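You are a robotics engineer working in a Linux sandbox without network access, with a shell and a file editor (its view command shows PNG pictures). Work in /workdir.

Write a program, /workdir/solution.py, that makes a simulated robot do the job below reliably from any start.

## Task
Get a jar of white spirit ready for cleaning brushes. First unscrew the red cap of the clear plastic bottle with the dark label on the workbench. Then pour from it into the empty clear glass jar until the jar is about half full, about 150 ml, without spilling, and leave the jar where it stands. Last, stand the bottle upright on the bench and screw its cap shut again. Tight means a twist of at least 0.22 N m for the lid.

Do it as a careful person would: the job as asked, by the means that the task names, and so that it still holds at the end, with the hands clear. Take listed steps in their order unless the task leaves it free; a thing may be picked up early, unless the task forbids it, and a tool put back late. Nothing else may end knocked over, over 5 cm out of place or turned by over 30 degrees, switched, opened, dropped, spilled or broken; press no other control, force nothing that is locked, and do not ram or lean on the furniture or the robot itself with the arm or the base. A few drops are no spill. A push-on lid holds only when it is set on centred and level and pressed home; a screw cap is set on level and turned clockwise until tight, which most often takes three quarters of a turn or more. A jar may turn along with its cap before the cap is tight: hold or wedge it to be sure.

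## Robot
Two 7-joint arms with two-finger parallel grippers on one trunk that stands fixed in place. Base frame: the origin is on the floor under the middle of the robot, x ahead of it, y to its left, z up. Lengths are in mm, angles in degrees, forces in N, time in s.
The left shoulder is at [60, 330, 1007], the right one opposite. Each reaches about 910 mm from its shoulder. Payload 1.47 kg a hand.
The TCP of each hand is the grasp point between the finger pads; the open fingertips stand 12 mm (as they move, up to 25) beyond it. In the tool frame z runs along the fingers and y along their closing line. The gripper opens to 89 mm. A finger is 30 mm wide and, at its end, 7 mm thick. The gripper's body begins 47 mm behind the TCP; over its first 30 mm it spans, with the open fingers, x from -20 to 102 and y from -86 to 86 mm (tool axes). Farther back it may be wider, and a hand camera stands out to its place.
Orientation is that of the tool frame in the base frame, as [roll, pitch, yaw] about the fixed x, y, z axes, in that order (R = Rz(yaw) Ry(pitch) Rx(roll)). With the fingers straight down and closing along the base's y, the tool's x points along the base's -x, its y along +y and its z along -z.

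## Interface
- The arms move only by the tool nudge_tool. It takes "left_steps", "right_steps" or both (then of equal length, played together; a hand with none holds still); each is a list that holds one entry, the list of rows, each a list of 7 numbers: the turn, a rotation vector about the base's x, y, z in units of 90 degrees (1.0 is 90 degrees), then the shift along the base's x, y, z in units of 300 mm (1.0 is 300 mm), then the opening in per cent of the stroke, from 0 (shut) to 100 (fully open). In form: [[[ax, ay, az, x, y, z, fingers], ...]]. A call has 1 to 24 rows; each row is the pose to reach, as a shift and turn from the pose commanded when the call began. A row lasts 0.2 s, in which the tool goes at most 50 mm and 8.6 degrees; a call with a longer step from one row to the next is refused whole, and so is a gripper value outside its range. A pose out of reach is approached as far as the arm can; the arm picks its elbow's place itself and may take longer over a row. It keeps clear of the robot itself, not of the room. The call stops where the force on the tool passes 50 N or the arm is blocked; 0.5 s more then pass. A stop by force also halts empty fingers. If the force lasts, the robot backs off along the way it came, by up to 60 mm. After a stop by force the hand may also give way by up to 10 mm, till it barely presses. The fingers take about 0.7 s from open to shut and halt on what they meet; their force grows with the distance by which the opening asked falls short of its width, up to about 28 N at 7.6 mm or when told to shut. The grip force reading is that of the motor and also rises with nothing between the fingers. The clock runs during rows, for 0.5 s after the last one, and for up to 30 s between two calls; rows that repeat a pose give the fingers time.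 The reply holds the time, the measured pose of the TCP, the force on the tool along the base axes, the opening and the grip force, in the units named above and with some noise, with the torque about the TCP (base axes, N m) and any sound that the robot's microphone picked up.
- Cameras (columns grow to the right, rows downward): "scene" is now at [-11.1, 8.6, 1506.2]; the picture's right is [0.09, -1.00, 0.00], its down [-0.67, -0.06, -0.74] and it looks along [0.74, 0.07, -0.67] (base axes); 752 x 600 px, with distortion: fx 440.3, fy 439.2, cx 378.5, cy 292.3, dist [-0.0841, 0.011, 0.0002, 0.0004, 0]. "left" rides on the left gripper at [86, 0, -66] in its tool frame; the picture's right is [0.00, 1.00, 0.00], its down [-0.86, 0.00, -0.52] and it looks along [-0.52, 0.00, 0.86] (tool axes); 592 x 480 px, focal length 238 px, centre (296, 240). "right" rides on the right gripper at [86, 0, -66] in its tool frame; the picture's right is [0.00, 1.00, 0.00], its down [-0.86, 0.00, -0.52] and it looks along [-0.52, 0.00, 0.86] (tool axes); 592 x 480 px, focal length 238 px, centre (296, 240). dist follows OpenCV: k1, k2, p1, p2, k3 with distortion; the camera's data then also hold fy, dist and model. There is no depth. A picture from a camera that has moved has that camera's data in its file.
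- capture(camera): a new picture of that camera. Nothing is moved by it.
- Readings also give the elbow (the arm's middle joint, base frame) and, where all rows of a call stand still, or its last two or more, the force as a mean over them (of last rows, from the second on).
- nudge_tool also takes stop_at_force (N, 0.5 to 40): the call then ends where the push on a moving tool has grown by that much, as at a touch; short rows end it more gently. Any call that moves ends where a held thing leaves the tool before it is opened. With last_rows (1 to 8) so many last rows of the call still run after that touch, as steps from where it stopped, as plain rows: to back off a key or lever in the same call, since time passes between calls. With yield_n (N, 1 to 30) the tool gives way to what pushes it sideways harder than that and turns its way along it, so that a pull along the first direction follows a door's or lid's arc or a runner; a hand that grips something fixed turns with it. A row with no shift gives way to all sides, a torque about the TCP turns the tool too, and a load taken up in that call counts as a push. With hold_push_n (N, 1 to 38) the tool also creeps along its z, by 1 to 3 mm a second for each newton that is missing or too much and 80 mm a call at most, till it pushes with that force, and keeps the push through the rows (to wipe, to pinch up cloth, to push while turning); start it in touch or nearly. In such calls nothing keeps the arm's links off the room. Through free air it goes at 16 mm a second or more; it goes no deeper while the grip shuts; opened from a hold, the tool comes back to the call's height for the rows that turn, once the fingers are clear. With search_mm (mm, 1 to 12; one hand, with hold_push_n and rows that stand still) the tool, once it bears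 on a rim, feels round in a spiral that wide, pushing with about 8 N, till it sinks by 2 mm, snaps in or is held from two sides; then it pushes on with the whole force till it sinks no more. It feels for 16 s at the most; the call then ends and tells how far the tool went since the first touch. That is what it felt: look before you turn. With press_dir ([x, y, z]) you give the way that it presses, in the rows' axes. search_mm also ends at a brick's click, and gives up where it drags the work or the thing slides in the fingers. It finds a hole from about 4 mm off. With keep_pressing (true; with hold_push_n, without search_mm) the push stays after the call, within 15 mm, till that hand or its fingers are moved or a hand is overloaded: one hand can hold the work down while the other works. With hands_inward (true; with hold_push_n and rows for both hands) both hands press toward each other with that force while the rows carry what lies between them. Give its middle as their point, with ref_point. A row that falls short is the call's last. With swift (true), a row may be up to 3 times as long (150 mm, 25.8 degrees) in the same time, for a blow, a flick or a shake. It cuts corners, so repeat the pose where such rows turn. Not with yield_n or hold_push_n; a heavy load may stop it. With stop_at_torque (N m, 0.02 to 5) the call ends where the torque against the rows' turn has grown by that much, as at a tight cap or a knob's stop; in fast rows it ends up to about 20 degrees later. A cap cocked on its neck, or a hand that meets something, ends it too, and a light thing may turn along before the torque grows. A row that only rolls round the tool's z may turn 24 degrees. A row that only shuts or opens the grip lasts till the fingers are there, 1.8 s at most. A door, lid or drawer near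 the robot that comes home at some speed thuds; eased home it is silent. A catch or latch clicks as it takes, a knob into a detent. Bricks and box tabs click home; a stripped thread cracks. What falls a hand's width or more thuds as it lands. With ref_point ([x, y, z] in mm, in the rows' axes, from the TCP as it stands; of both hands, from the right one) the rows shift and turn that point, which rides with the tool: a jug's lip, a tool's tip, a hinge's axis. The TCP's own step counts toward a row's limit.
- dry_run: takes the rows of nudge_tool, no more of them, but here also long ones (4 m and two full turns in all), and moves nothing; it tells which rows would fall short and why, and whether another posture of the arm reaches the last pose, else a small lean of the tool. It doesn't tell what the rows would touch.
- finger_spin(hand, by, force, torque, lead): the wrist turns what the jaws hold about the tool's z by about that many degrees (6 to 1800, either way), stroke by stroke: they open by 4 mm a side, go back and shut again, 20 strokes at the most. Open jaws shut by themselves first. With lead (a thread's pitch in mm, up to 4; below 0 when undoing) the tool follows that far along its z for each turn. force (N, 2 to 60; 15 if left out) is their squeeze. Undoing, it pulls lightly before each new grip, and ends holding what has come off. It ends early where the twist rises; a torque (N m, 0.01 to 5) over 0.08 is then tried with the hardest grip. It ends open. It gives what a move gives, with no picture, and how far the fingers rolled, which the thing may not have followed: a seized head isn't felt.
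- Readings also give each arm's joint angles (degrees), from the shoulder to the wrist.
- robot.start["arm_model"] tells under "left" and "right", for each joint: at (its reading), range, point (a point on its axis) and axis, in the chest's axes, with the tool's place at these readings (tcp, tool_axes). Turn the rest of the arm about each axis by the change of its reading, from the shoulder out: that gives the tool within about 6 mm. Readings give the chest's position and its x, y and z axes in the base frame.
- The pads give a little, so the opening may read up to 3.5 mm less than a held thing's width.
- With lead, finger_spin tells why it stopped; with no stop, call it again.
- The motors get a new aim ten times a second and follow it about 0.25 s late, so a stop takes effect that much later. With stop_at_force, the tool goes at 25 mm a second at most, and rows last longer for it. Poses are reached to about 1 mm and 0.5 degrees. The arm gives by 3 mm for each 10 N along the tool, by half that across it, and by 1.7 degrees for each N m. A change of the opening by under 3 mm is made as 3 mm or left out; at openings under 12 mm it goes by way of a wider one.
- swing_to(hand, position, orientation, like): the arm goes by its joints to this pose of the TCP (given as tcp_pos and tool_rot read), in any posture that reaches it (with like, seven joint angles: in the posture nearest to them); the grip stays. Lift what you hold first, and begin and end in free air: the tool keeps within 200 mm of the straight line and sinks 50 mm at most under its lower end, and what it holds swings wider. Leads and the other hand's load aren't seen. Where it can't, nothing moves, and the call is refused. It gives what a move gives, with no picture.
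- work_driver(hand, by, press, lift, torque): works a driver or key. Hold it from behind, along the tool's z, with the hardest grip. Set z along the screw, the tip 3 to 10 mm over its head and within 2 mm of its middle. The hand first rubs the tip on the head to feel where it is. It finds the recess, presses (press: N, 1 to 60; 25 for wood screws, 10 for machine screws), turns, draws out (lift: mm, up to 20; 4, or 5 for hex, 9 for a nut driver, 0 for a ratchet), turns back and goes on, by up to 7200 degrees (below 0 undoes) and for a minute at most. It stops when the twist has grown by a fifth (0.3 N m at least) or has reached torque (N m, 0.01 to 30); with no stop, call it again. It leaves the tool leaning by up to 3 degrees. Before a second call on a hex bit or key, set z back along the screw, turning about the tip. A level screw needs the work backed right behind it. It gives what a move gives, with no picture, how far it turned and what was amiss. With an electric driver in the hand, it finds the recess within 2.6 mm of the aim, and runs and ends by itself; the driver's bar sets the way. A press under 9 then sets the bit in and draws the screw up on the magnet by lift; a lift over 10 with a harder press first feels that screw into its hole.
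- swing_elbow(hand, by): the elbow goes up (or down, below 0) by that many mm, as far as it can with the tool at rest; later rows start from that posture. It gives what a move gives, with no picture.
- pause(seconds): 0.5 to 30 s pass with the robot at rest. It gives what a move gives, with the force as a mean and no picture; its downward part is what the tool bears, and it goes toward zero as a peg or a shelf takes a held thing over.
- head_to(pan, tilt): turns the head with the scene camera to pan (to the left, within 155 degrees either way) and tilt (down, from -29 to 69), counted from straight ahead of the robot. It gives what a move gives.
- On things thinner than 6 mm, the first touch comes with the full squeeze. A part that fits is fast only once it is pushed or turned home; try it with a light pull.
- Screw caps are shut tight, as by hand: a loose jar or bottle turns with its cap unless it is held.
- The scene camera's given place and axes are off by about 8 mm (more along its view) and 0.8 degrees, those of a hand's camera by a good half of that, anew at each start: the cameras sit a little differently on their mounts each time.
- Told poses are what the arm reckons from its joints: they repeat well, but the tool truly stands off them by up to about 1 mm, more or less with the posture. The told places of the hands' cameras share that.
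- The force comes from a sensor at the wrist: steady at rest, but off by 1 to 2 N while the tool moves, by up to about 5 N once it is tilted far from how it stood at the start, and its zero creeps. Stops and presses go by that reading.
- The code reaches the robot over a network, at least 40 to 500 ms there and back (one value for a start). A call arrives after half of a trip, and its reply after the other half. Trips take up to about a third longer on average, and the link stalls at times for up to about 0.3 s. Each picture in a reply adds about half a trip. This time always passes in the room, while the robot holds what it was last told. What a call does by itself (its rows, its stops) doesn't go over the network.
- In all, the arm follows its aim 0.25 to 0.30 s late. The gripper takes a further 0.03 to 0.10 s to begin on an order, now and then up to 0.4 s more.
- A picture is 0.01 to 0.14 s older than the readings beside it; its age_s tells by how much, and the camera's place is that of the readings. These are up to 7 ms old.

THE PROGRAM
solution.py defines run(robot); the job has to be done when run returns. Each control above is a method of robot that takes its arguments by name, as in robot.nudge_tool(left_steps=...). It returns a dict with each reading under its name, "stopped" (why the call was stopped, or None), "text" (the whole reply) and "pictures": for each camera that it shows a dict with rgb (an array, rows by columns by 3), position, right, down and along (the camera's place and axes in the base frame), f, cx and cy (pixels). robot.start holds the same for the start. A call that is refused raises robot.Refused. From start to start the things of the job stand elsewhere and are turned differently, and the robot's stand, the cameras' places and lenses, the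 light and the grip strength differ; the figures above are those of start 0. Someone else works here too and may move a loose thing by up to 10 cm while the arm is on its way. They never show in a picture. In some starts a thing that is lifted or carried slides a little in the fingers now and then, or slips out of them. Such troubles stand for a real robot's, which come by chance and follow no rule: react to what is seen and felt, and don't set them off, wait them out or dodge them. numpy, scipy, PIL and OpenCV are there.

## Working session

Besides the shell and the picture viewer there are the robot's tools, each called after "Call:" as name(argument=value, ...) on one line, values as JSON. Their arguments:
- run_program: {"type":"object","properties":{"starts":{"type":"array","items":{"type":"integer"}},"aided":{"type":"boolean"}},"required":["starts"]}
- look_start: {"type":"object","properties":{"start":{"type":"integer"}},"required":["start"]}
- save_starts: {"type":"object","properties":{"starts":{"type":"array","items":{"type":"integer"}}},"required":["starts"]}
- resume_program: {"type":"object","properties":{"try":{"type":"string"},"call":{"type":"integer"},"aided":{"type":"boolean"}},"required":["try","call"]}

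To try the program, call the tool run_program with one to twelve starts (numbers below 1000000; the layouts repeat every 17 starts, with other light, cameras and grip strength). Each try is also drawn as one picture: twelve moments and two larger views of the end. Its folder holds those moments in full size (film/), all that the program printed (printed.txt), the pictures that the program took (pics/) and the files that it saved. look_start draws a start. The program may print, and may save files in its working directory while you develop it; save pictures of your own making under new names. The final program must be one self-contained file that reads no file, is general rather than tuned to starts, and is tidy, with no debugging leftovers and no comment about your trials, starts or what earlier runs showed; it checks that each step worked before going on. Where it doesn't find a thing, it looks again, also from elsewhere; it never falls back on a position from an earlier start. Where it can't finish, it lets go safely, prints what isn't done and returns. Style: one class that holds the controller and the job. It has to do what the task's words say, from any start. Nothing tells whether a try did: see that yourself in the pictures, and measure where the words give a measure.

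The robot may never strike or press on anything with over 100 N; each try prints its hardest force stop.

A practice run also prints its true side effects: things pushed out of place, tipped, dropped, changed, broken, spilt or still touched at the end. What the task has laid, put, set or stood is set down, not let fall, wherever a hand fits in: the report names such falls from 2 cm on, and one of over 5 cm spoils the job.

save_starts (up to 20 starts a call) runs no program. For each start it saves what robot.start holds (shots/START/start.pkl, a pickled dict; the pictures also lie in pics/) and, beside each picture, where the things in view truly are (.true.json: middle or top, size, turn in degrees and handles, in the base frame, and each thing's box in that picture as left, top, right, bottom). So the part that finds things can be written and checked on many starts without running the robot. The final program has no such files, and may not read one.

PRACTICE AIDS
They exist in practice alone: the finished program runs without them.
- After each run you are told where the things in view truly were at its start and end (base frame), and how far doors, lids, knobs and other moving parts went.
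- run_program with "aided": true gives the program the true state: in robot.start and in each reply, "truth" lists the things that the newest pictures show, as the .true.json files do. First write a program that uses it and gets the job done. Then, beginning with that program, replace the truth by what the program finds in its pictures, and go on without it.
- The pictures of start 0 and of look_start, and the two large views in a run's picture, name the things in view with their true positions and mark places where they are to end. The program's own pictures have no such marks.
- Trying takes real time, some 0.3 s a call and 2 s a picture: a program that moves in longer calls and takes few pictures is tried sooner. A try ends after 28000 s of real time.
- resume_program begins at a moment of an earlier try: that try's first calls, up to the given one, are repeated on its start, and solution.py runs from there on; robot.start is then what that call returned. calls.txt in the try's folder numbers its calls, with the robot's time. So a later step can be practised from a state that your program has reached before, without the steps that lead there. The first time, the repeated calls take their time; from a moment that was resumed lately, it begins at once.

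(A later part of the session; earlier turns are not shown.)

```bash
cd /workdir && ls && cat dev/build.sh && cat dev/p_head.py && cat dev/p_job.py
```

```text
__pycache__
dev
dev_v1
dev_v2
dev_v3
dev_v4
dev_v5
dev_v6
dev_v7
dev_v8
dev_v9
pics
runs
shots
solution.py
start0
#!/bin/bash
# usage: build.sh final | build.sh 'python statements using job'
cd /workdir; cat dev/p_head.py dev/p_move.py dev/p_see.py dev/p_job.py > dev/final.py
if [ "$1" = final ]; then cp dev/final.py solution.py; else cat dev/final.py dev/p_log.py > solution.py; printf 'DEV_MAIN = """\n%s\n"""\n' "${1:-job.work()}" >> solution.py; fi
python3 -m py_compile solution.py
"""Uncap the white spirit, pour about 150 ml of it into the glass jar, and cap it again.

The left hand holds the bottle by its body and pours, while a camera watches the jar fill.
The right hand works the cap and keeps it meanwhile. Lengths are in mm, angles in degrees.
"""
import time
import warnings
from contextlib import suppress

import cv2
import numpy as np
from scipy.ndimage import map_coordinates
from scipy.optimize import least_squares
from scipy.spatial.transform import Rotation

HANDS = ("left", "right")
UP = np.array([0.0, 0.0, 1.0])
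ROW_SECONDS, ROWS_PER_CALL = 0.2, 24

# The things' shapes. A row of an outline is a height over the bottle's foot, the radius there, and
# how far round it shows from the side that faces a gripping hand.
BOTTLE_RADIUS, BOTTLE_HEIGHT, LIP_RADIUS, RING_HEIGHT = 38.0, 243.0, 12.0, 221.0
BOTTLE_INSIDE = np.array([(2, 30), (9, 37.5), (145, 37.5), (160, 35.5), (170, 32), (210, 14.5), (243, 11.5)])
CAP_WIDTH = 35.0
CAPPED_OUTLINE = [(219.0, 17.2, 180), (243.0, 17.1, 180), (245.2, 16.0, 180), (246.0, 14.5, 180)]
CAP_OUTLINE = [(224.5, 17.2, 180)] + CAPPED_OUTLINE[1:]
LOOSE_OUTLINE = [(0.5, 17.0, 180), (21.0, 17.0, 180)]  # the cap by itself, either way up
RING_OUTLINE = [(219.5, 16.5, 100), (223.0, 16.5, 100)]  # the red seal ring that stays on the neck
JAR_RADIUS, JAR_HEIGHT, JAR_INNER_RADIUS, JAR_FLOOR = 37.0, 108.0, 34.5, 5.0
RIM_HEIGHT, RIM_RADIUS = 102.0, 31.5  # the dark line that the jar's neck shows in a picture
UPPER_RIM_HEIGHT = 103.0  # the upper one of the two lines into which it splits in a flat view
BENCH_HUE = np.array([1.0, 0.79, 0.30])  # red, green and blue of the wood, without a colour cast
BOTTLE_NEWTONS, NEWTONS_PER_ML, WEIGHING_ERROR_ML = 0.40, 0.00765, 55.0

# Straight pieces of an open finger's silhouette in the tool frame, and samples on each.
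FINGER_EDGES = [((15.0, 53.2, -18.0), (15.0, 53.2, -6.0), 8), ((15.0, 52.2, 2.0), (15.0, 52.2, 10.0), 6),
                ((15.0, 50.7, 11.9), (15.0, 47.3, 11.9), 4), ((11.0, 44.3, 11.0), (-10.0, 44.3, 11.0), 10),
                ((-13.8, 44.3, 8.0), (-13.8, 44.3, -20.0), 12)]

# Where the hands wait (position, azimuth, pitch), and postures there that are far from all joint limits.
READY = {"left": ((680, 400, 1190), 0, 0), "right": ((520, -280, 1190), 20, 50)}
POSTURES = {"left": (54, 45, -96, 120, -33, -64, 70), "right": (-105, 52, 135, 122, -47, 61, 20)}
# Further places to look from: the right hand's (position, azimuth, pitch) and the head's (pan, tilt).
LOOKOUTS = [(((520, -60, 1230), 35, 50), (10, 42)), (((520, -450, 1230), 5, 45), (-15, 42)),
            (((640, -200, 1200), 25, 55), (0, 52))]

BODY_GRIP, CAP_GRIP = 130.0, 245.0  # heights of the two grips over the bottle's foot
BODY_DEPTH = 5.0  # how far behind the TCP the bottle's axis lies, in the middle of the pads
LOOSE_GRIP = 26.0  # height of the grip on the cap alone, over the cap's lower face
CAP_OPENING = 60.0  # per cent: clear of the cap, and of the other hand's camera beside it
TARGET_ML, TOLERANCE_ML, ML_PER_DEGREE = 152.0, 15.0, 33.0
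POUR_STEP_SECONDS = 1.5  # the least time from one look at the level to the next, for the flow to follow the tilt
TIGHT_TORQUE, THREAD_LEAD = 0.35, 3.0
# The lip's way to the jar: tilt, height over the rim, and distance short of the jar's middle.
LIP_PATH = np.array([(0, 280, 135), (20, 222, 90), (40, 150, 50), (60, 70, 17), (75, 26, 10), (90, 17, 10)])


def heading(azimuth):
    angle = np.radians(azimuth)
    return np.stack([np.cos(angle), np.sin(angle), np.zeros_like(angle)], -1)


def bearing(vector):
    return np.degrees(np.arctan2(vector[..., 1], vector[..., 0]))


def span(vector):
    """The level length of a vector."""
    return np.hypot(vector[..., 0], vector[..., 1])


def turn(axis, angle):
    return Rotation.from_rotvec(angle * axis, degrees=True).as_matrix()


def turn_between(tool, goal):
    return Rotation.from_matrix(goal @ tool.T).as_rotvec(degrees=True)


def facing(azimuth, pitch):
    """Tool axes with the fingers along an azimuth, pitched down, and the camera on top."""
    left = heading(azimuth + 90)
    return turn(left, pitch) @ np.column_stack([UP, -left, heading(azimuth)])


def circle(count):
    return heading(np.arange(count) * 360 / count)


def bottle_axis(neck):
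    """The held bottle's axis in the tool frame, from a point on its neck: it swings inward or slides outward."""
    line = neck - [0, 0, max(neck[2], -BODY_DEPTH)]
    return line / np.linalg.norm(line)


def passing_distance(first, last, point):
    """How near the level lines from first to last come to a point."""
    line = (last - first)[..., :2]
    share = ((point - first)[..., :2] * line).sum(-1) / ((line ** 2).sum(-1) + 1e-9)
    return span(first + np.clip(share, 0, 1)[..., None] * (last - first) - point)


    # ------------------------------------------------------------------ getting hold of the bottle

    def lookouts(self):
        """Views by the right hand's and the head's cameras: from where they are, then from further places."""
        yield [self.look("right"), self.look("scene")]
        for pose, (pan, tilt) in LOOKOUTS:
            self.swing("right", *pose)
            self.call("head_to", pan=pan, tilt=tilt)
            yield [self.look("right"), self.look("scene")]

    def survey(self, views):
        """Find the bottle, the jar and the bare bench, looking from more places while one is missing."""
        for more in self.lookouts():
            views = views + more
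            bottle = self.search_bottle(views)
            if bottle is not None:
                self.bottle, self.bench = bottle, bottle[2]
                self.jar = self.search_jar(views)
                if self.jar is not None:
                    if "scene" not in self.mounts:
                        self.aim_scene_camera(next(view for view in views if view["camera"] == "scene"), 70)
                    return self.map_bench(views)
        raise RuntimeError("the bottle and the jar were not both found")

    def look_around(self):
        """Set the cameras right, bring the arms into their working postures and survey the bench."""
        pictures = self.state["pictures"]
        for hand in HANDS:
            self.calibrate(hand, pictures[hand])
        views = [self.view_of(camera, picture) for camera, picture in pictures.items()]
        for hand in HANDS:
            position, tool = self.aims[hand]
            self.move(hand, (np.array([position[0], READY[hand][0][1], 1230]), tool))
        for hand in HANDS:
            self.swing(hand, *READY[hand])
            if hand not in self.mounts:
                self.calibrate(hand, self.call("capture", camera=hand)["pictures"][hand])
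        self.survey(views)

    def check_bottle(self, hand, height_slack=0.3):
        """Look for the capped bottle near where it stood. Gives the sighting and how far it has moved."""
        view = self.look(hand)
        self.track_jar(view, 25)
        foot, sighting = self.spot_red(view, CAPPED_OUTLINE, self.bottle, (height_slack, 100, 100))
        if foot is None:
            raise RuntimeError("the bottle is not where it was")
        moved, self.bottle, self.bench = span(foot - self.bottle), foot, foot[2]
        return sighting, moved

    def workroom(self, feet):
        """For places of the bottle: the margin by which both hands can work there, and the left's azimuth."""
        left, right = (span(feet - self.shoulders[hand]) for hand in HANDS)
        beside_jar = self.jar + 250 * heading(bearing(self.jar - self.shoulders["left"]) + 100)
        pouring_room = passing_distance(self.jar, beside_jar, feet) - 170
        reach = np.min([left - 690, 838 - left, right - 400, 622 - right, pouring_room], axis=0)
        swerves = np.array([0, -6, 6, -12, 12])
        azimuths = bearing(feet - self.shoulders["left"])[:, None] + swerves
        lane = passing_distance(feet[:, None], feet[:, None] - 420 * heading(azimuths), self.jar) - 150
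        best = (np.minimum(lane, 25) - 0.1 * np.abs(swerves)).argmax(1)
        each = np.arange(len(feet))
        return np.minimum(reach, lane[each, best]), azimuths[each, best]

    def choose_station(self):
        """The nearest bare place where both hands can work on the bottle."""
        margins = np.minimum(self.workroom(self.spots)[0], self.room - 50)
        if margins.max() < 0:
            raise RuntimeError("there is no free place on the bench that both hands reach")
        best = (span(self.spots - self.bottle) - 100 * np.minimum(margins, 22)).argmin()
        return np.r_[self.spots[best, :2], self.bench]

    def way_round_jar(self, hand, reach, station):
        """A point by which the bottle can be carried low over bare bench to the station."""
        corners = self.spots[(self.room > 50) & (span(self.spots - self.shoulders[hand]) < reach)]
        gaps = np.minimum(*(passing_distance(end, corners, self.jar) for end in (self.bottle, station)))
        lengths = span(corners - self.bottle) + span(corners - station) + 0.05 * span(corners - station)
        wanted = min(BOTTLE_RADIUS + JAR_RADIUS + 45, span(self.bottle - self.jar) - 1)
        return np.r_[corners[(lengths + 100 * np.maximum(wanted - gaps, 0)).argmin(), :2], self.bench]

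    def fetch_bottle(self):
        """Carry the bottle by its cap, just over the bench, to where both hands can work on it."""
        hand = "right" if span(self.bottle - self.shoulders["right"]) < 885 else "left"
        reach = max(span(self.bottle - self.shoulders[hand]) + 15, 700 if hand == "right" else 850)
        pitch = np.interp(reach, (700, 850, 900), (55, 35, 20))

        def at(foot, back=0.0, lift=0.0):
            tool = facing(bearing(foot - self.shoulders[hand]), pitch)
            return foot + (CAP_GRIP + lift) * UP - back * tool[:, 2], tool

        self.openings[hand] = 100.0
        self.travel(hand, at(self.bottle, back=130), 290)
        if self.check_bottle(hand, 8)[1] > 25:
            return
        self.move(hand, at(self.bottle, back=55))
        if self.check_bottle(hand, 3)[1] > 12:
            return self.move(hand, self.shifted(hand, 70 * UP))
        self.move(hand, at(self.bottle), speed=100)
        self.take_hold(hand, CAP_WIDTH, "cap")
        self.track_jar(self.look("scene"), 25)
        station = self.choose_station()
        corner = self.way_round_jar(hand, reach, station)
        self.carried[hand], unloaded = CAP_GRIP, self.state[f"{hand}_contact_force"][2]
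        self.move(hand, at(self.bottle, lift=18), speed=60)
        if self.state[f"{hand}_contact_force"][2] > unloaded - 1.5:
            raise RuntimeError("the bottle has not come off the bench")
        self.move(hand, at(corner, lift=18), at(station, lift=18), speed=130, turning=20)
        self.set_down(hand)
        self.bottle = station
        self.grip(hand, 100.0)
        self.move(hand, at(station, back=50, lift=50))
        self.rest(hand)

    def over(self, foot, height, pitch=90):
        """The right hand's pose straight above its grip on the cap, for a bottle with that foot."""
        return foot + (CAP_GRIP + height) * UP, facing(bearing(foot - self.shoulders["right"]), pitch)

    def hover(self, foot, pitch=90):
        """Bring the right hand over a place, higher than the bottle and with its wrist unwound."""
        position, tool = self.over(foot, 55, pitch)
        if position[2] > self.aims["right"][0][2] + 5:
            self.move("right", self.shifted("right", (position[2] - self.aims["right"][0][2]) * UP), speed=100)
        if abs(self.state["right_joint angles"][6] - POSTURES["right"][6]) > 60:
            self.roll_wrist("right", POSTURES["right"][6])
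        self.move("right", (position, tool), speed=150)

    def step_aside(self):
        """Have the right hand wait over bare bench, clear of the bottle, of its way to the jar and of the left arm."""
        ends = self.shoulders["left"], self.jar
        clear = np.minimum(*(passing_distance(self.bottle, end, self.spots) for end in ends))
        reach = span(self.spots - self.shoulders["right"])
        crowding = np.maximum(180 - clear, 0) + np.maximum(np.abs(reach - 510) - 105, 0) + np.maximum(45 - self.room, 0)
        best = (span(self.spots - self.bottle) - 2 * np.minimum(self.room, 130) + 100 * crowding).argmin()
        spot, pitch = np.r_[self.spots[best, :2], self.bench], self.lean("right")
        if np.linalg.norm(self.over(spot, 55)[0] - self.aims["right"][0]) > 25:
            self.hover(spot, pitch)

    def at_body(self, back=0.0, lift=0.0):
        """The left hand's level pose that has the bottle's foot at its place, however it sits in the fingers."""
        tool, foot = facing(self.azimuth, 0), self.mouth - BOTTLE_HEIGHT * bottle_axis(self.mouth)
        return self.bottle + lift * UP - back * tool[:, 2] - tool @ foot, tool

    def sight_jar(self):
        """Take a close look at the jar with the right camera, and aim the head's camera by it if it keeps still."""
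        for _ in range(3):
            before, clearness = self.spot_jar(self.look("scene"), self.jar, 35)
            line = self.jar - self.shoulders["right"]
            position = self.jar + 300 * UP - max(220, span(line) - 735) * heading(bearing(line))
            self.travel("right", (position, facing(bearing(line), 45)), 300)
            seen = self.track_jar(self.look("right"), 0) is not None
            self.travel("right", self.over(self.bottle, 70), 300)
            if not seen:
                raise RuntimeError("the jar is not where it was")
            view = self.look("scene")
            still = span(self.spot_jar(view, self.jar, 35)[0] - before) < 4
            self.scene_aimed = still and self.aim_scene_camera(view, 35)
            if self.scene_aimed or clearness < 0.3:
                return

    def choose_grip(self, view):
        """Raise the left hand's grip as far as its camera needs to see the ring on the bottle's neck."""
        position, tool = self.pose("left")
        height, _, depth = (view["position"] - position) @ tool
        in_sight = height - np.tan(np.radians(11)) * (depth + BODY_DEPTH + RING_OUTLINE[0][1])
        grip = max(BODY_GRIP, RING_HEIGHT - in_sight)
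        self.mouth = self.fresh_mouth = np.array([BOTTLE_HEIGHT - grip, 0, -BODY_DEPTH])

    def grip_body(self):
        """Take the capped bottle's body with the left hand, unless it turns out to stand elsewhere."""
        self.travel("right", self.over(self.bottle, 70), 310)
< truncated lines 293-527 >
..._red(self.look("right"), LOOSE_OUTLINE, foot, (2, 55, 55))
            if foot is None:
                raise RuntimeError("the cap is not where it was")
            if self.move("right", (foot + LOOSE_GRIP * UP - back * tool[:, 2], tool), stop_at_force=6):
                raise RuntimeError("something is in the way to the cap")
        self.grip_loose_cap()

    def turn_cap_over(self):
        """Rest the upturned cap on the bottle's mouth, take it again from the side and roll it over onto the neck."""
        if not self.move("right", self.shifted("right", -30 * UP), speed=12, stop_at_force=3):
            raise RuntimeError("the bottle's mouth was not felt under the cap")
        self.carried["right"] = None
        self.grip("right", CAP_OPENING)
        azimuth, grip = self.azimuth + 105, self.bottle + (BOTTLE_HEIGHT + 6) * UP
        aside = grip + 70 * UP - 130 * heading(azimuth)
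        first, halfway, last = (facing(azimuth, 20 - roll / 4.5) @ turn(UP, 180 - roll) for roll in (0, 90, 180))
        self.move("right", self.shifted("right", 60 * UP), (aside + 40 * UP, halfway), (aside, first))
        self.move("right", (grip - 60 * first[:, 2], first), (grip, first), speed=80)
        self.grip_loose_cap()
        self.move("right", (grip + 25 * UP, first), (aside, first), (aside, halfway), (aside, last), speed=100)
        self.move("right", (grip + 45 * UP, last), speed=100)
        if not self.lower_cap(hanging=-5):
            raise RuntimeError("the cap does not go onto the neck either way up")
        self.move("right", self.shifted("right", 60 * UP), (aside + 40 * UP, halfway), speed=100)

    def fetch_cap(self):
        """With the bottle held out of the way, pick the cap off the bench; then try it on the neck either way up."""
        if not self.carried["left"]:
            self.stand_bottle()
            self.lift_bottle()
        self.right_bottle()
        self.wait_aside("left")
        self.withdraw("right")
        self.pick_cap()
        self.step_aside()
        if not self.holds("right", CAP_WIDTH):
            raise RuntimeError("the cap has slipped again")
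        self.stand_bottle()
        self.hover(self.bottle, self.lean("right"))
        if not self.lower_cap(hanging=5):
            self.turn_cap_over()

    def regain_cap(self):
        """Get the cap from the bench onto the neck, and the open right hand above it."""
        if not self.attempt("fetching the cap", self.fetch_cap) or self.cap_height() is None:
            self.withdraw("right")
            raise RuntimeError("the cap is not on the neck")

    # ------------------------------------------------------------------ pouring

    @staticmethod
    def spilling_tilt(amount):
        """The tilt at which so many millilitres just reach the bottle's lip."""
        tilts, heights = np.arange(30.0, 100.0), np.arange(2.5, BOTTLE_HEIGHT)
        radii = np.interp(heights, *BOTTLE_INSIDE.T)
        surface = BOTTLE_INSIDE[-1, 1] - (BOTTLE_HEIGHT - heights) / np.tan(np.radians(tilts))[:, None]
        chord = np.clip(surface / radii, -1, 1)
        held = (radii ** 2 * (np.arccos(chord) - chord * np.sqrt(1 - chord ** 2))).sum(1) / 1000
        return np.interp(amount, held[::-1], tilts[::-1])

    def find_mouth(self):
        """See how the open bottle has slid and turned about its grip in the left hand. Tells whether it was seen."""
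        view, (position, tool) = self.look("left"), self.pose("left")
        for _ in range(2):
            axes = turn(tool[:, 1], -np.degrees(np.arcsin(bottle_axis(self.mouth)[2]))) @ tool
            guess = position + tool @ self.mouth - BOTTLE_HEIGHT * axes[:, 0]
            foot, _ = self.spot_red(view, RING_OUTLINE, guess, (25, 3, 20), axes)
            ring = None if foot is None else (foot + RING_HEIGHT * axes[:, 0] - position) @ tool
            if ring is None or not -36 < ring[2] < 30:
                return False
            self.mouth = ring + (BOTTLE_HEIGHT - RING_HEIGHT) * bottle_axis(ring)
        return True

    def sits_well(self, slack=np.inf):
        """Whether the bottle is seen to have slid less than slack, and neither to its shoulder nor the fingertips."""
        return self.find_mouth() and self.mouth[0] > max(self.fresh_mouth[0] - slack, 90) and self.mouth[2] < 10

    def find_neck(self, reach=10):
        """Take the standing open bottle's place from the ring on its neck. Tells whether it was seen."""
        foot, _ = self.spot_red(self.look("left"), RING_OUTLINE, self.bottle, (3, reach, reach), self.pose("left")[1])
        if foot is not None:
            self.bottle = foot
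        return foot is not None

    @property
    def tilt(self):
        return self.lean("left")

    def pour_pose(self, tilt):
        """The left hand's pose with the bottle rolled to its right by tilt and the lip on its way to the jar."""
        azimuth, slant = self.pour_way
        roll, onward = turn(heading(azimuth), tilt), heading(azimuth - 90)
        tool = roll @ facing(azimuth - slant, 0)
        rise, short = (np.interp(tilt, LIP_PATH[:, 0], LIP_PATH[:, column]) for column in (1, 2))
        lip = self.jar + (JAR_HEIGHT + rise) * UP - short * onward
        return lip - tool @ self.mouth - LIP_RADIUS * roll @ onward, tool

    def plan_pour(self):
        """Choose a way of pouring that the left arm can follow to the end."""
        line = self.jar - self.shoulders["left"]
        square = bearing(line) + np.degrees(np.arcsin(135 / span(line)))
        for swerve, slant in ((0, 22), (-15, 22), (15, 30), (0, 10), (-30, 15), (25, 35)):
            self.pour_way = square + swerve, slant
            if self.reaches("left", *map(self.pour_pose, (0, 20, 40, 60, 75, 90, 100))):
                return
        raise RuntimeError("the jar is out of the left hand's reach")

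    def tilt_to(self, tilt, turning=25.0):
        tilts = np.linspace(self.tilt, tilt, 2 + int(abs(tilt - self.tilt) / (0.98 * ROW_SECONDS * turning)))[1:]
        self.move("left", *map(self.pour_pose, tilts), speed=150, turning=turning)

    def right_bottle(self):
        if not self.holds("left", 2 * BOTTLE_RADIUS):
            raise RuntimeError("the bottle has slipped out of the fingers")
        if self.tilt > 1:
            self.tilt_to(0)

    def comes_along(self, rise, slack):
        """Raise the left hand. Tells whether the bottle has risen with it, but for so much slack."""
        stopped = self.move("left", self.shifted("left", rise * UP), speed=25, stop_at_force=15)
        return not stopped and self.sits_well(slack)

    def weigh(self):
        """Roughly the millilitres in the bottle, while it is held upright."""
        return (self.load() - self.empty_force - BOTTLE_NEWTONS) / NEWTONS_PER_ML

    def lift_bottle(self):
        """Lift the open bottle straight up, clear of the jar, and weigh it. Take it afresh if it slips on the way."""
        self.step_aside()
        for slack in range(10, 30, 2):
            self.carried["left"] = BODY_GRIP
            if self.comes_along(35, slack) and self.comes_along(JAR_HEIGHT + 5, slack):
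                self.contents = self.amount + self.weigh()
                return
            print("The bottle has slid in the fingers; taking it afresh.")
            self.release_bottle()
            self.hold_bottle()
        raise RuntimeError("the bottle keeps slipping in the fingers")

    def watch_jar(self):
        """A free view of the jar, by the head's camera or else the right hand's, and the jar's foot in that view."""
        view, foot = self.check_jar()
        if foot is not None and self.shows_wall(view, foot):
            return view, foot
        self.hover(self.bottle)
        position, tool = self.aims["right"]
        way = bearing(tool[:, 0]) - bearing(self.jar - position) + 130
        self.roll_wrist("right", (self.state["right_joint angles"][6] + way + 170) % 360 - 170)
        flat_view = self.look("right")
        flat_foot = self.track_jar(flat_view, 30)
        view, foot = self.check_jar()
        return (view, foot) if flat_foot is None else (flat_view, self.settle_foot(flat_view, flat_foot))

    def approach_jar(self, ready):
        """Tilt the bottle up to the jar in stages. Gives a camera that sees the jar, and where it sees its foot.

        It starts again if the jar moves, and with a fresh grip if the bottle has slid far.
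        """
        for _ in range(7):
            self.right_bottle()
            if not self.sits_well():
                self.stand_bottle()
                self.lift_bottle()
                continue
            planned = self.jar
            self.plan_pour()
            self.move("left", self.pour_pose(0), speed=200, turning=25)
            for tilt, turning in ((min(ready - 15, 40), 25), (ready, 15)):
                self.check_jar()
                if not self.sits_well() or span(self.jar - planned) > 30:
                    break
                self.tilt_to(tilt, turning)
            else:
                self.find_mouth()
                view, foot = self.watch_jar()
                if foot is not None and span(self.jar - planned) < 30:
                    return view["camera"], foot
        raise RuntimeError("the bottle's lip could not be brought safely over the jar")

    def fill(self, camera, foot, first):
        """Tilt on in small steps while watching the level, and back as it comes to the mark. Gives the last tilt.

        It also tilts back if the liquid must be running and its level is not seen.
        """
        self.tilt_to(first, turning=10)
        first_load = self.load()
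        amounts, gain, unseen = [self.amount] * 2, 0.0, 0
        while self.amount + 1.1 * gain < TARGET_ML and unseen < 2 and self.tilt < 108 and len(amounts) < 70:
            wanted, due = np.clip((TARGET_ML - self.amount) / 5, 6, 16), self.state["time"] + POUR_STEP_SECONDS
            self.tilt_to(self.tilt + np.clip((2 * wanted - gain) / ML_PER_DEGREE, 0, 1))
            weighed = amounts[0] + (first_load + self.state["left_contact_force"][2]) / NEWTONS_PER_ML
            expected = max(self.amount + 0.9 * gain, weighed - WEIGHING_ERROR_ML)
            time.sleep(max(due - self.state["time"], 0))
            seen = self.seen_amount(self.look(camera), foot, expected)
            unseen = unseen + 1 if seen is None and expected > 25 else 0
            self.amount = seen or self.amount + 0.9 * gain
            amounts.append(self.amount)
            gain = max(amounts[-1] - amounts[-3], 0) / 2
        last = self.tilt
        self.tilt_to(last - 12)
        self.call("pause", seconds=1)
        self.amount += gain
        return last

    def measure_amount(self):
        """Right the bottle, away from the jar, and see how much the jar holds; failing that, go by the weight."""
        self.right_bottle()
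        weighed = self.contents - self.weigh()
        view, foot = self.watch_jar()
        seen = foot is not None and (self.seen_amount(view, foot, self.amount) or self.seen_amount(view, foot, weighed))
        self.amount = seen or max(self.amount, weighed)

    def pour(self):
        """Bring the bottle to the jar and pour, again if need be, until the jar is seen to hold the amount."""
        tilt = onset = self.spilling_tilt(self.contents - self.amount)
        for _ in range(3):
            if self.amount < TARGET_ML - TOLERANCE_ML:
                camera, foot = self.approach_jar(onset - 2)
                tilt = self.fill(camera, foot, tilt - 1)
                self.measure_amount()
        if abs(self.amount - TARGET_ML) > 2 * TOLERANCE_ML:
            raise RuntimeError(f"the jar holds about {self.amount:.0f} ml")

    def release_bottle(self):
        """Lower the bottle onto the bench, unless it has slipped down by itself, and let it settle."""
        if self.holds("left", 2 * BOTTLE_RADIUS):
            self.set_down("left")
        self.carried["left"], self.mouth = None, self.fresh_mouth
        self.grip("left", 100.0)

    def return_bottle(self):
        """Right the bottle and stand it at its place, or at a new one if the jar has come too near that."""
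        self.right_bottle()
        self.check_jar(25)
        if self.workroom(self.bottle[None])[0][0] < -15:
            self.bottle = self.choose_station()
            self.azimuth = self.workroom(self.bottle[None])[1][0]
        self.step_aside()
        self.move("left", self.at_body(lift=JAR_HEIGHT + 45), speed=200, turning=25)
        self.find_mouth()
        self.move("left", self.at_body(lift=40), speed=100)
        self.release_bottle()

    def hold_bottle(self):
        """Take the standing open bottle by its body again, backing off while its neck is not seen."""
        self.grip("left", 100.0)
        for step in (55, 60, 60):
            self.move("left", self.shifted("left", -step * heading(self.azimuth)), speed=120)
            if self.find_neck(60):
                self.move("left", self.at_body(back=55), speed=120)
                if self.find_neck():
                    self.move("left", self.at_body(), speed=90)
                    return self.take_hold("left", 2 * BOTTLE_RADIUS, "bottle")
        raise RuntimeError("the standing bottle's neck is not seen")

    def stand_bottle(self):
        """Have the open bottle stand on the bench, held by the left hand, with its neck's place known."""
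        if self.carried["left"]:
            self.return_bottle()
        if not self.holds("left", 2 * BOTTLE_RADIUS):
            self.hold_bottle()
        self.find_neck()

    # ------------------------------------------------------------------ the job

    def attempt(self, what, step, tries=1):
        """Carry out a step of the job, and say so if it fails. Tells whether it worked."""
        for left in reversed(range(tries)):
            try:
                step()
                return True
            except (RuntimeError, self.robot.Refused) as trouble:
                print(f"{'Trying again' if left else 'Not done'}: {what}, as {trouble}.")
        return False

    def work(self):
        poured = closed = False
        found = self.attempt("finding the things", self.look_around)
        if found and self.attempt("taking the bottle", self.take_bottle) and self.attempt("uncapping", self.uncap):
            poured = (self.attempt("lifting the bottle", self.lift_bottle)
                      and self.attempt("pouring", self.pour, tries=2))
            closed = self.attempt("closing the bottle", self.close_bottle, tries=5)
            if self.carried["left"]:
                self.attempt("standing the bottle", self.return_bottle, tries=2)
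        if found:
            for hand in HANDS[::-1]:
                self.attempt(f"clearing the {hand} hand", lambda: self.withdraw(hand), tries=2)
        print(f"The job is {'done' if poured and closed else 'not done'}. The jar holds about {self.amount:.0f} ml.")


def run(robot):
    warnings.filterwarnings("ignore", message="Gimbal lock")
    WhiteSpiritJob(robot).work()
```

```bash
cd /workdir && cat dev/p_move.py
```

```text
class WhiteSpiritJob:
    """The controller of the two arms and their cameras, and the job that they do."""

    def __init__(self, robot):
        self.robot, self.state = robot, dict(robot.start)
        self.aims = {hand: self.pose(hand) for hand in HANDS}
        self.openings = dict.fromkeys(HANDS, 100.0)
        self.shoulders = {hand: np.add(self.state["chest position"], self.state["arm_model"][hand]["point"][0])
                          for hand in HANDS}
        self.mounts = {}  # corrections of the cameras' places
        self.gains = {camera: self.balance(picture["rgb"]) for camera, picture in self.state["pictures"].items()}
        self.scene_aimed = False  # whether the head's camera has been aimed by a close look at the jar
        self.bench = self.bottle = self.jar = None  # the bench's height, and the feet of the two things
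        self.spots = self.room = None  # points on the bench, and how much bare bench lies round each
        self.azimuth = self.empty_force = None  # of the left hand's grip on the bottle
        self.fresh_mouth = np.array([BOTTLE_HEIGHT - BODY_GRIP, 0, -BODY_DEPTH])  # the mouth in the left tool's frame
        self.mouth = self.fresh_mouth  # the same after the bottle has slid in the fingers
        self.pour_way = None  # azimuth and slant of the pour
        self.cap_way = None  # as the cap came off: the hand's place to the bottle, the cap's shift, the wrist's angle
        self.carried = dict.fromkeys(HANDS)  # the height of each hand's grip on what it has lifted
        self.contents = self.amount = 0.0  # millilitres in the bottle at first, and in the jar

    # ------------------------------------------------------------------ moving

    def call(self, name, **arguments):
        reply = getattr(self.robot, name)(**arguments)
        self.state.update(reply)
        return reply

    def pose(self, hand):
        tool = Rotation.from_euler("xyz", self.state[f"{hand}_tool_rot"], degrees=True).as_matrix()
        return np.array(self.state[f"{hand}_tcp_pos"]), tool

    def lean(self, hand):
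        """How far the camera's side of the hand is turned away from straight up."""
        return np.degrees(np.arccos(np.clip(self.aims[hand][1][2, 0], -1, 1)))

    def shifted(self, hand, shift):
        return self.aims[hand][0] + shift, self.aims[hand][1]

    def rows(self, hand, poses):
        position, tool = self.aims[hand]
        rows = [np.r_[turn_between(tool, t) / 90, (p - position) / 300, self.openings[hand]] for p, t in poses]
        return {f"{hand}_steps": [np.array(rows).tolist()]}

    def reaches(self, hand, *stops):
        return "fall short" not in self.call("dry_run", **self.rows(hand, stops))["text"]

    def move(self, hand, *stops, speed=220.0, turning=38.0, wait=0.0, **options):
        """Go in straight lines through the stops, after a wait. Tells whether a touch ended the move."""
        position, tool = self.aims[hand]
        poses = [self.aims[hand]] * round(wait / ROW_SECONDS)
        for goal, goal_tool in stops:
            shift, twist = goal - position, turn_between(tool, goal_tool)
            count = 1 + int(max(np.linalg.norm(shift) / speed, np.linalg.norm(twist) / turning) / ROW_SECONDS)
            shares = np.arange(1, count + 1) / count
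            poses += [(position + share * shift, turn(twist, share) @ tool) for share in shares]
            position, tool = goal, goal_tool
        for first in range(0, len(poses), ROWS_PER_CALL):
            part = poses[first:first + ROWS_PER_CALL]
            stopped = self.call("nudge_tool", **self.rows(hand, part), **options)["stopped"]
            reached = self.pose(hand)
            short = (np.linalg.norm(reached[0] - part[-1][0]) > 8
                     or np.linalg.norm(turn_between(reached[1], part[-1][1])) > 4)
            self.aims[hand] = reached if stopped or short or "hold_push_n" in options else part[-1]
            if "(right hand): the held thing left" in (stopped or "") and self.carried["right"] == LOOSE_GRIP:
                print("The cap has slipped out of the fingers.")
                self.carried["right"] = None
                return self.move(hand, *stops, speed=speed, turning=turning, **options)
            if stopped and options:
                return True
            if stopped or short and not options:
                raise RuntimeError(f"the {hand} hand's move ended early: {stopped or 'out of reach'}")
        return False

    def travel(self, hand, goal, height):
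        """Go to a pose by way of a height over the bench that is clear of everything."""
        position, tool = self.aims[hand]
        rise, fall = (max(self.bench + height - p[2], 0) * UP for p in (position, goal[0]))
        self.move(hand, (position + rise, tool), (goal[0] + fall, goal[1]), goal)

    def swing(self, hand, position, azimuth, pitch):
        """Take the hand to a pose in its working posture. Where no way is found, unwind the wrist and ask again."""
        angles = Rotation.from_matrix(facing(azimuth, pitch)).as_euler("xyz", degrees=True)
        for _ in range(8):
            try:
                self.call("swing_to", hand=hand, position=list(position), orientation=angles.tolist(),
                          like=list(POSTURES[hand]))
                self.aims[hand] = self.pose(hand)
                return
            except self.robot.Refused:
                self.roll_wrist(hand, 0.85 * self.state[f"{hand}_joint angles"][6])
        raise RuntimeError(f"the {hand} arm finds no way to its working posture")

    def roll_wrist(self, hand, angle):
        """Roll the tool in place until the arm's last joint reads that angle."""
        position, tool = self.aims[hand]
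        way = angle - self.state[f"{hand}_joint angles"][6]
        self.move(hand, *((position, turn(tool[:, 2], share * way) @ tool) for share in (0.5, 1)), turning=80)

    def grip(self, hand, opening):
        self.openings[hand] = opening
        self.move(hand, wait=0.4)

    def holds(self, hand, width):
        return self.openings[hand] == 0 and abs(self.state[f"{hand}_grip_width"] - width) < 0.15 * width

    def take_hold(self, hand, width, thing):
        """Shut the fingers and check that they have stopped at the thing's width."""
        self.grip(hand, 0.0)
        if not self.holds(hand, width):
            raise RuntimeError(f"the fingers missed the {thing}")

    def load(self):
        """The downward force on the left hand at rest."""
        return -self.call("pause", seconds=0.5)["left_mean force"][2]

    def set_down(self, hand):
        """Lower what the hand carries until the bench bears it."""
        gap = self.aims[hand][0][2] - self.bench - self.carried[hand]
        if not self.move(hand, self.shifted(hand, -(gap + 25) * UP), speed=14, stop_at_force=5):
            raise RuntimeError("the bench was not felt under the hand's load")
        self.carried[hand] = None
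```

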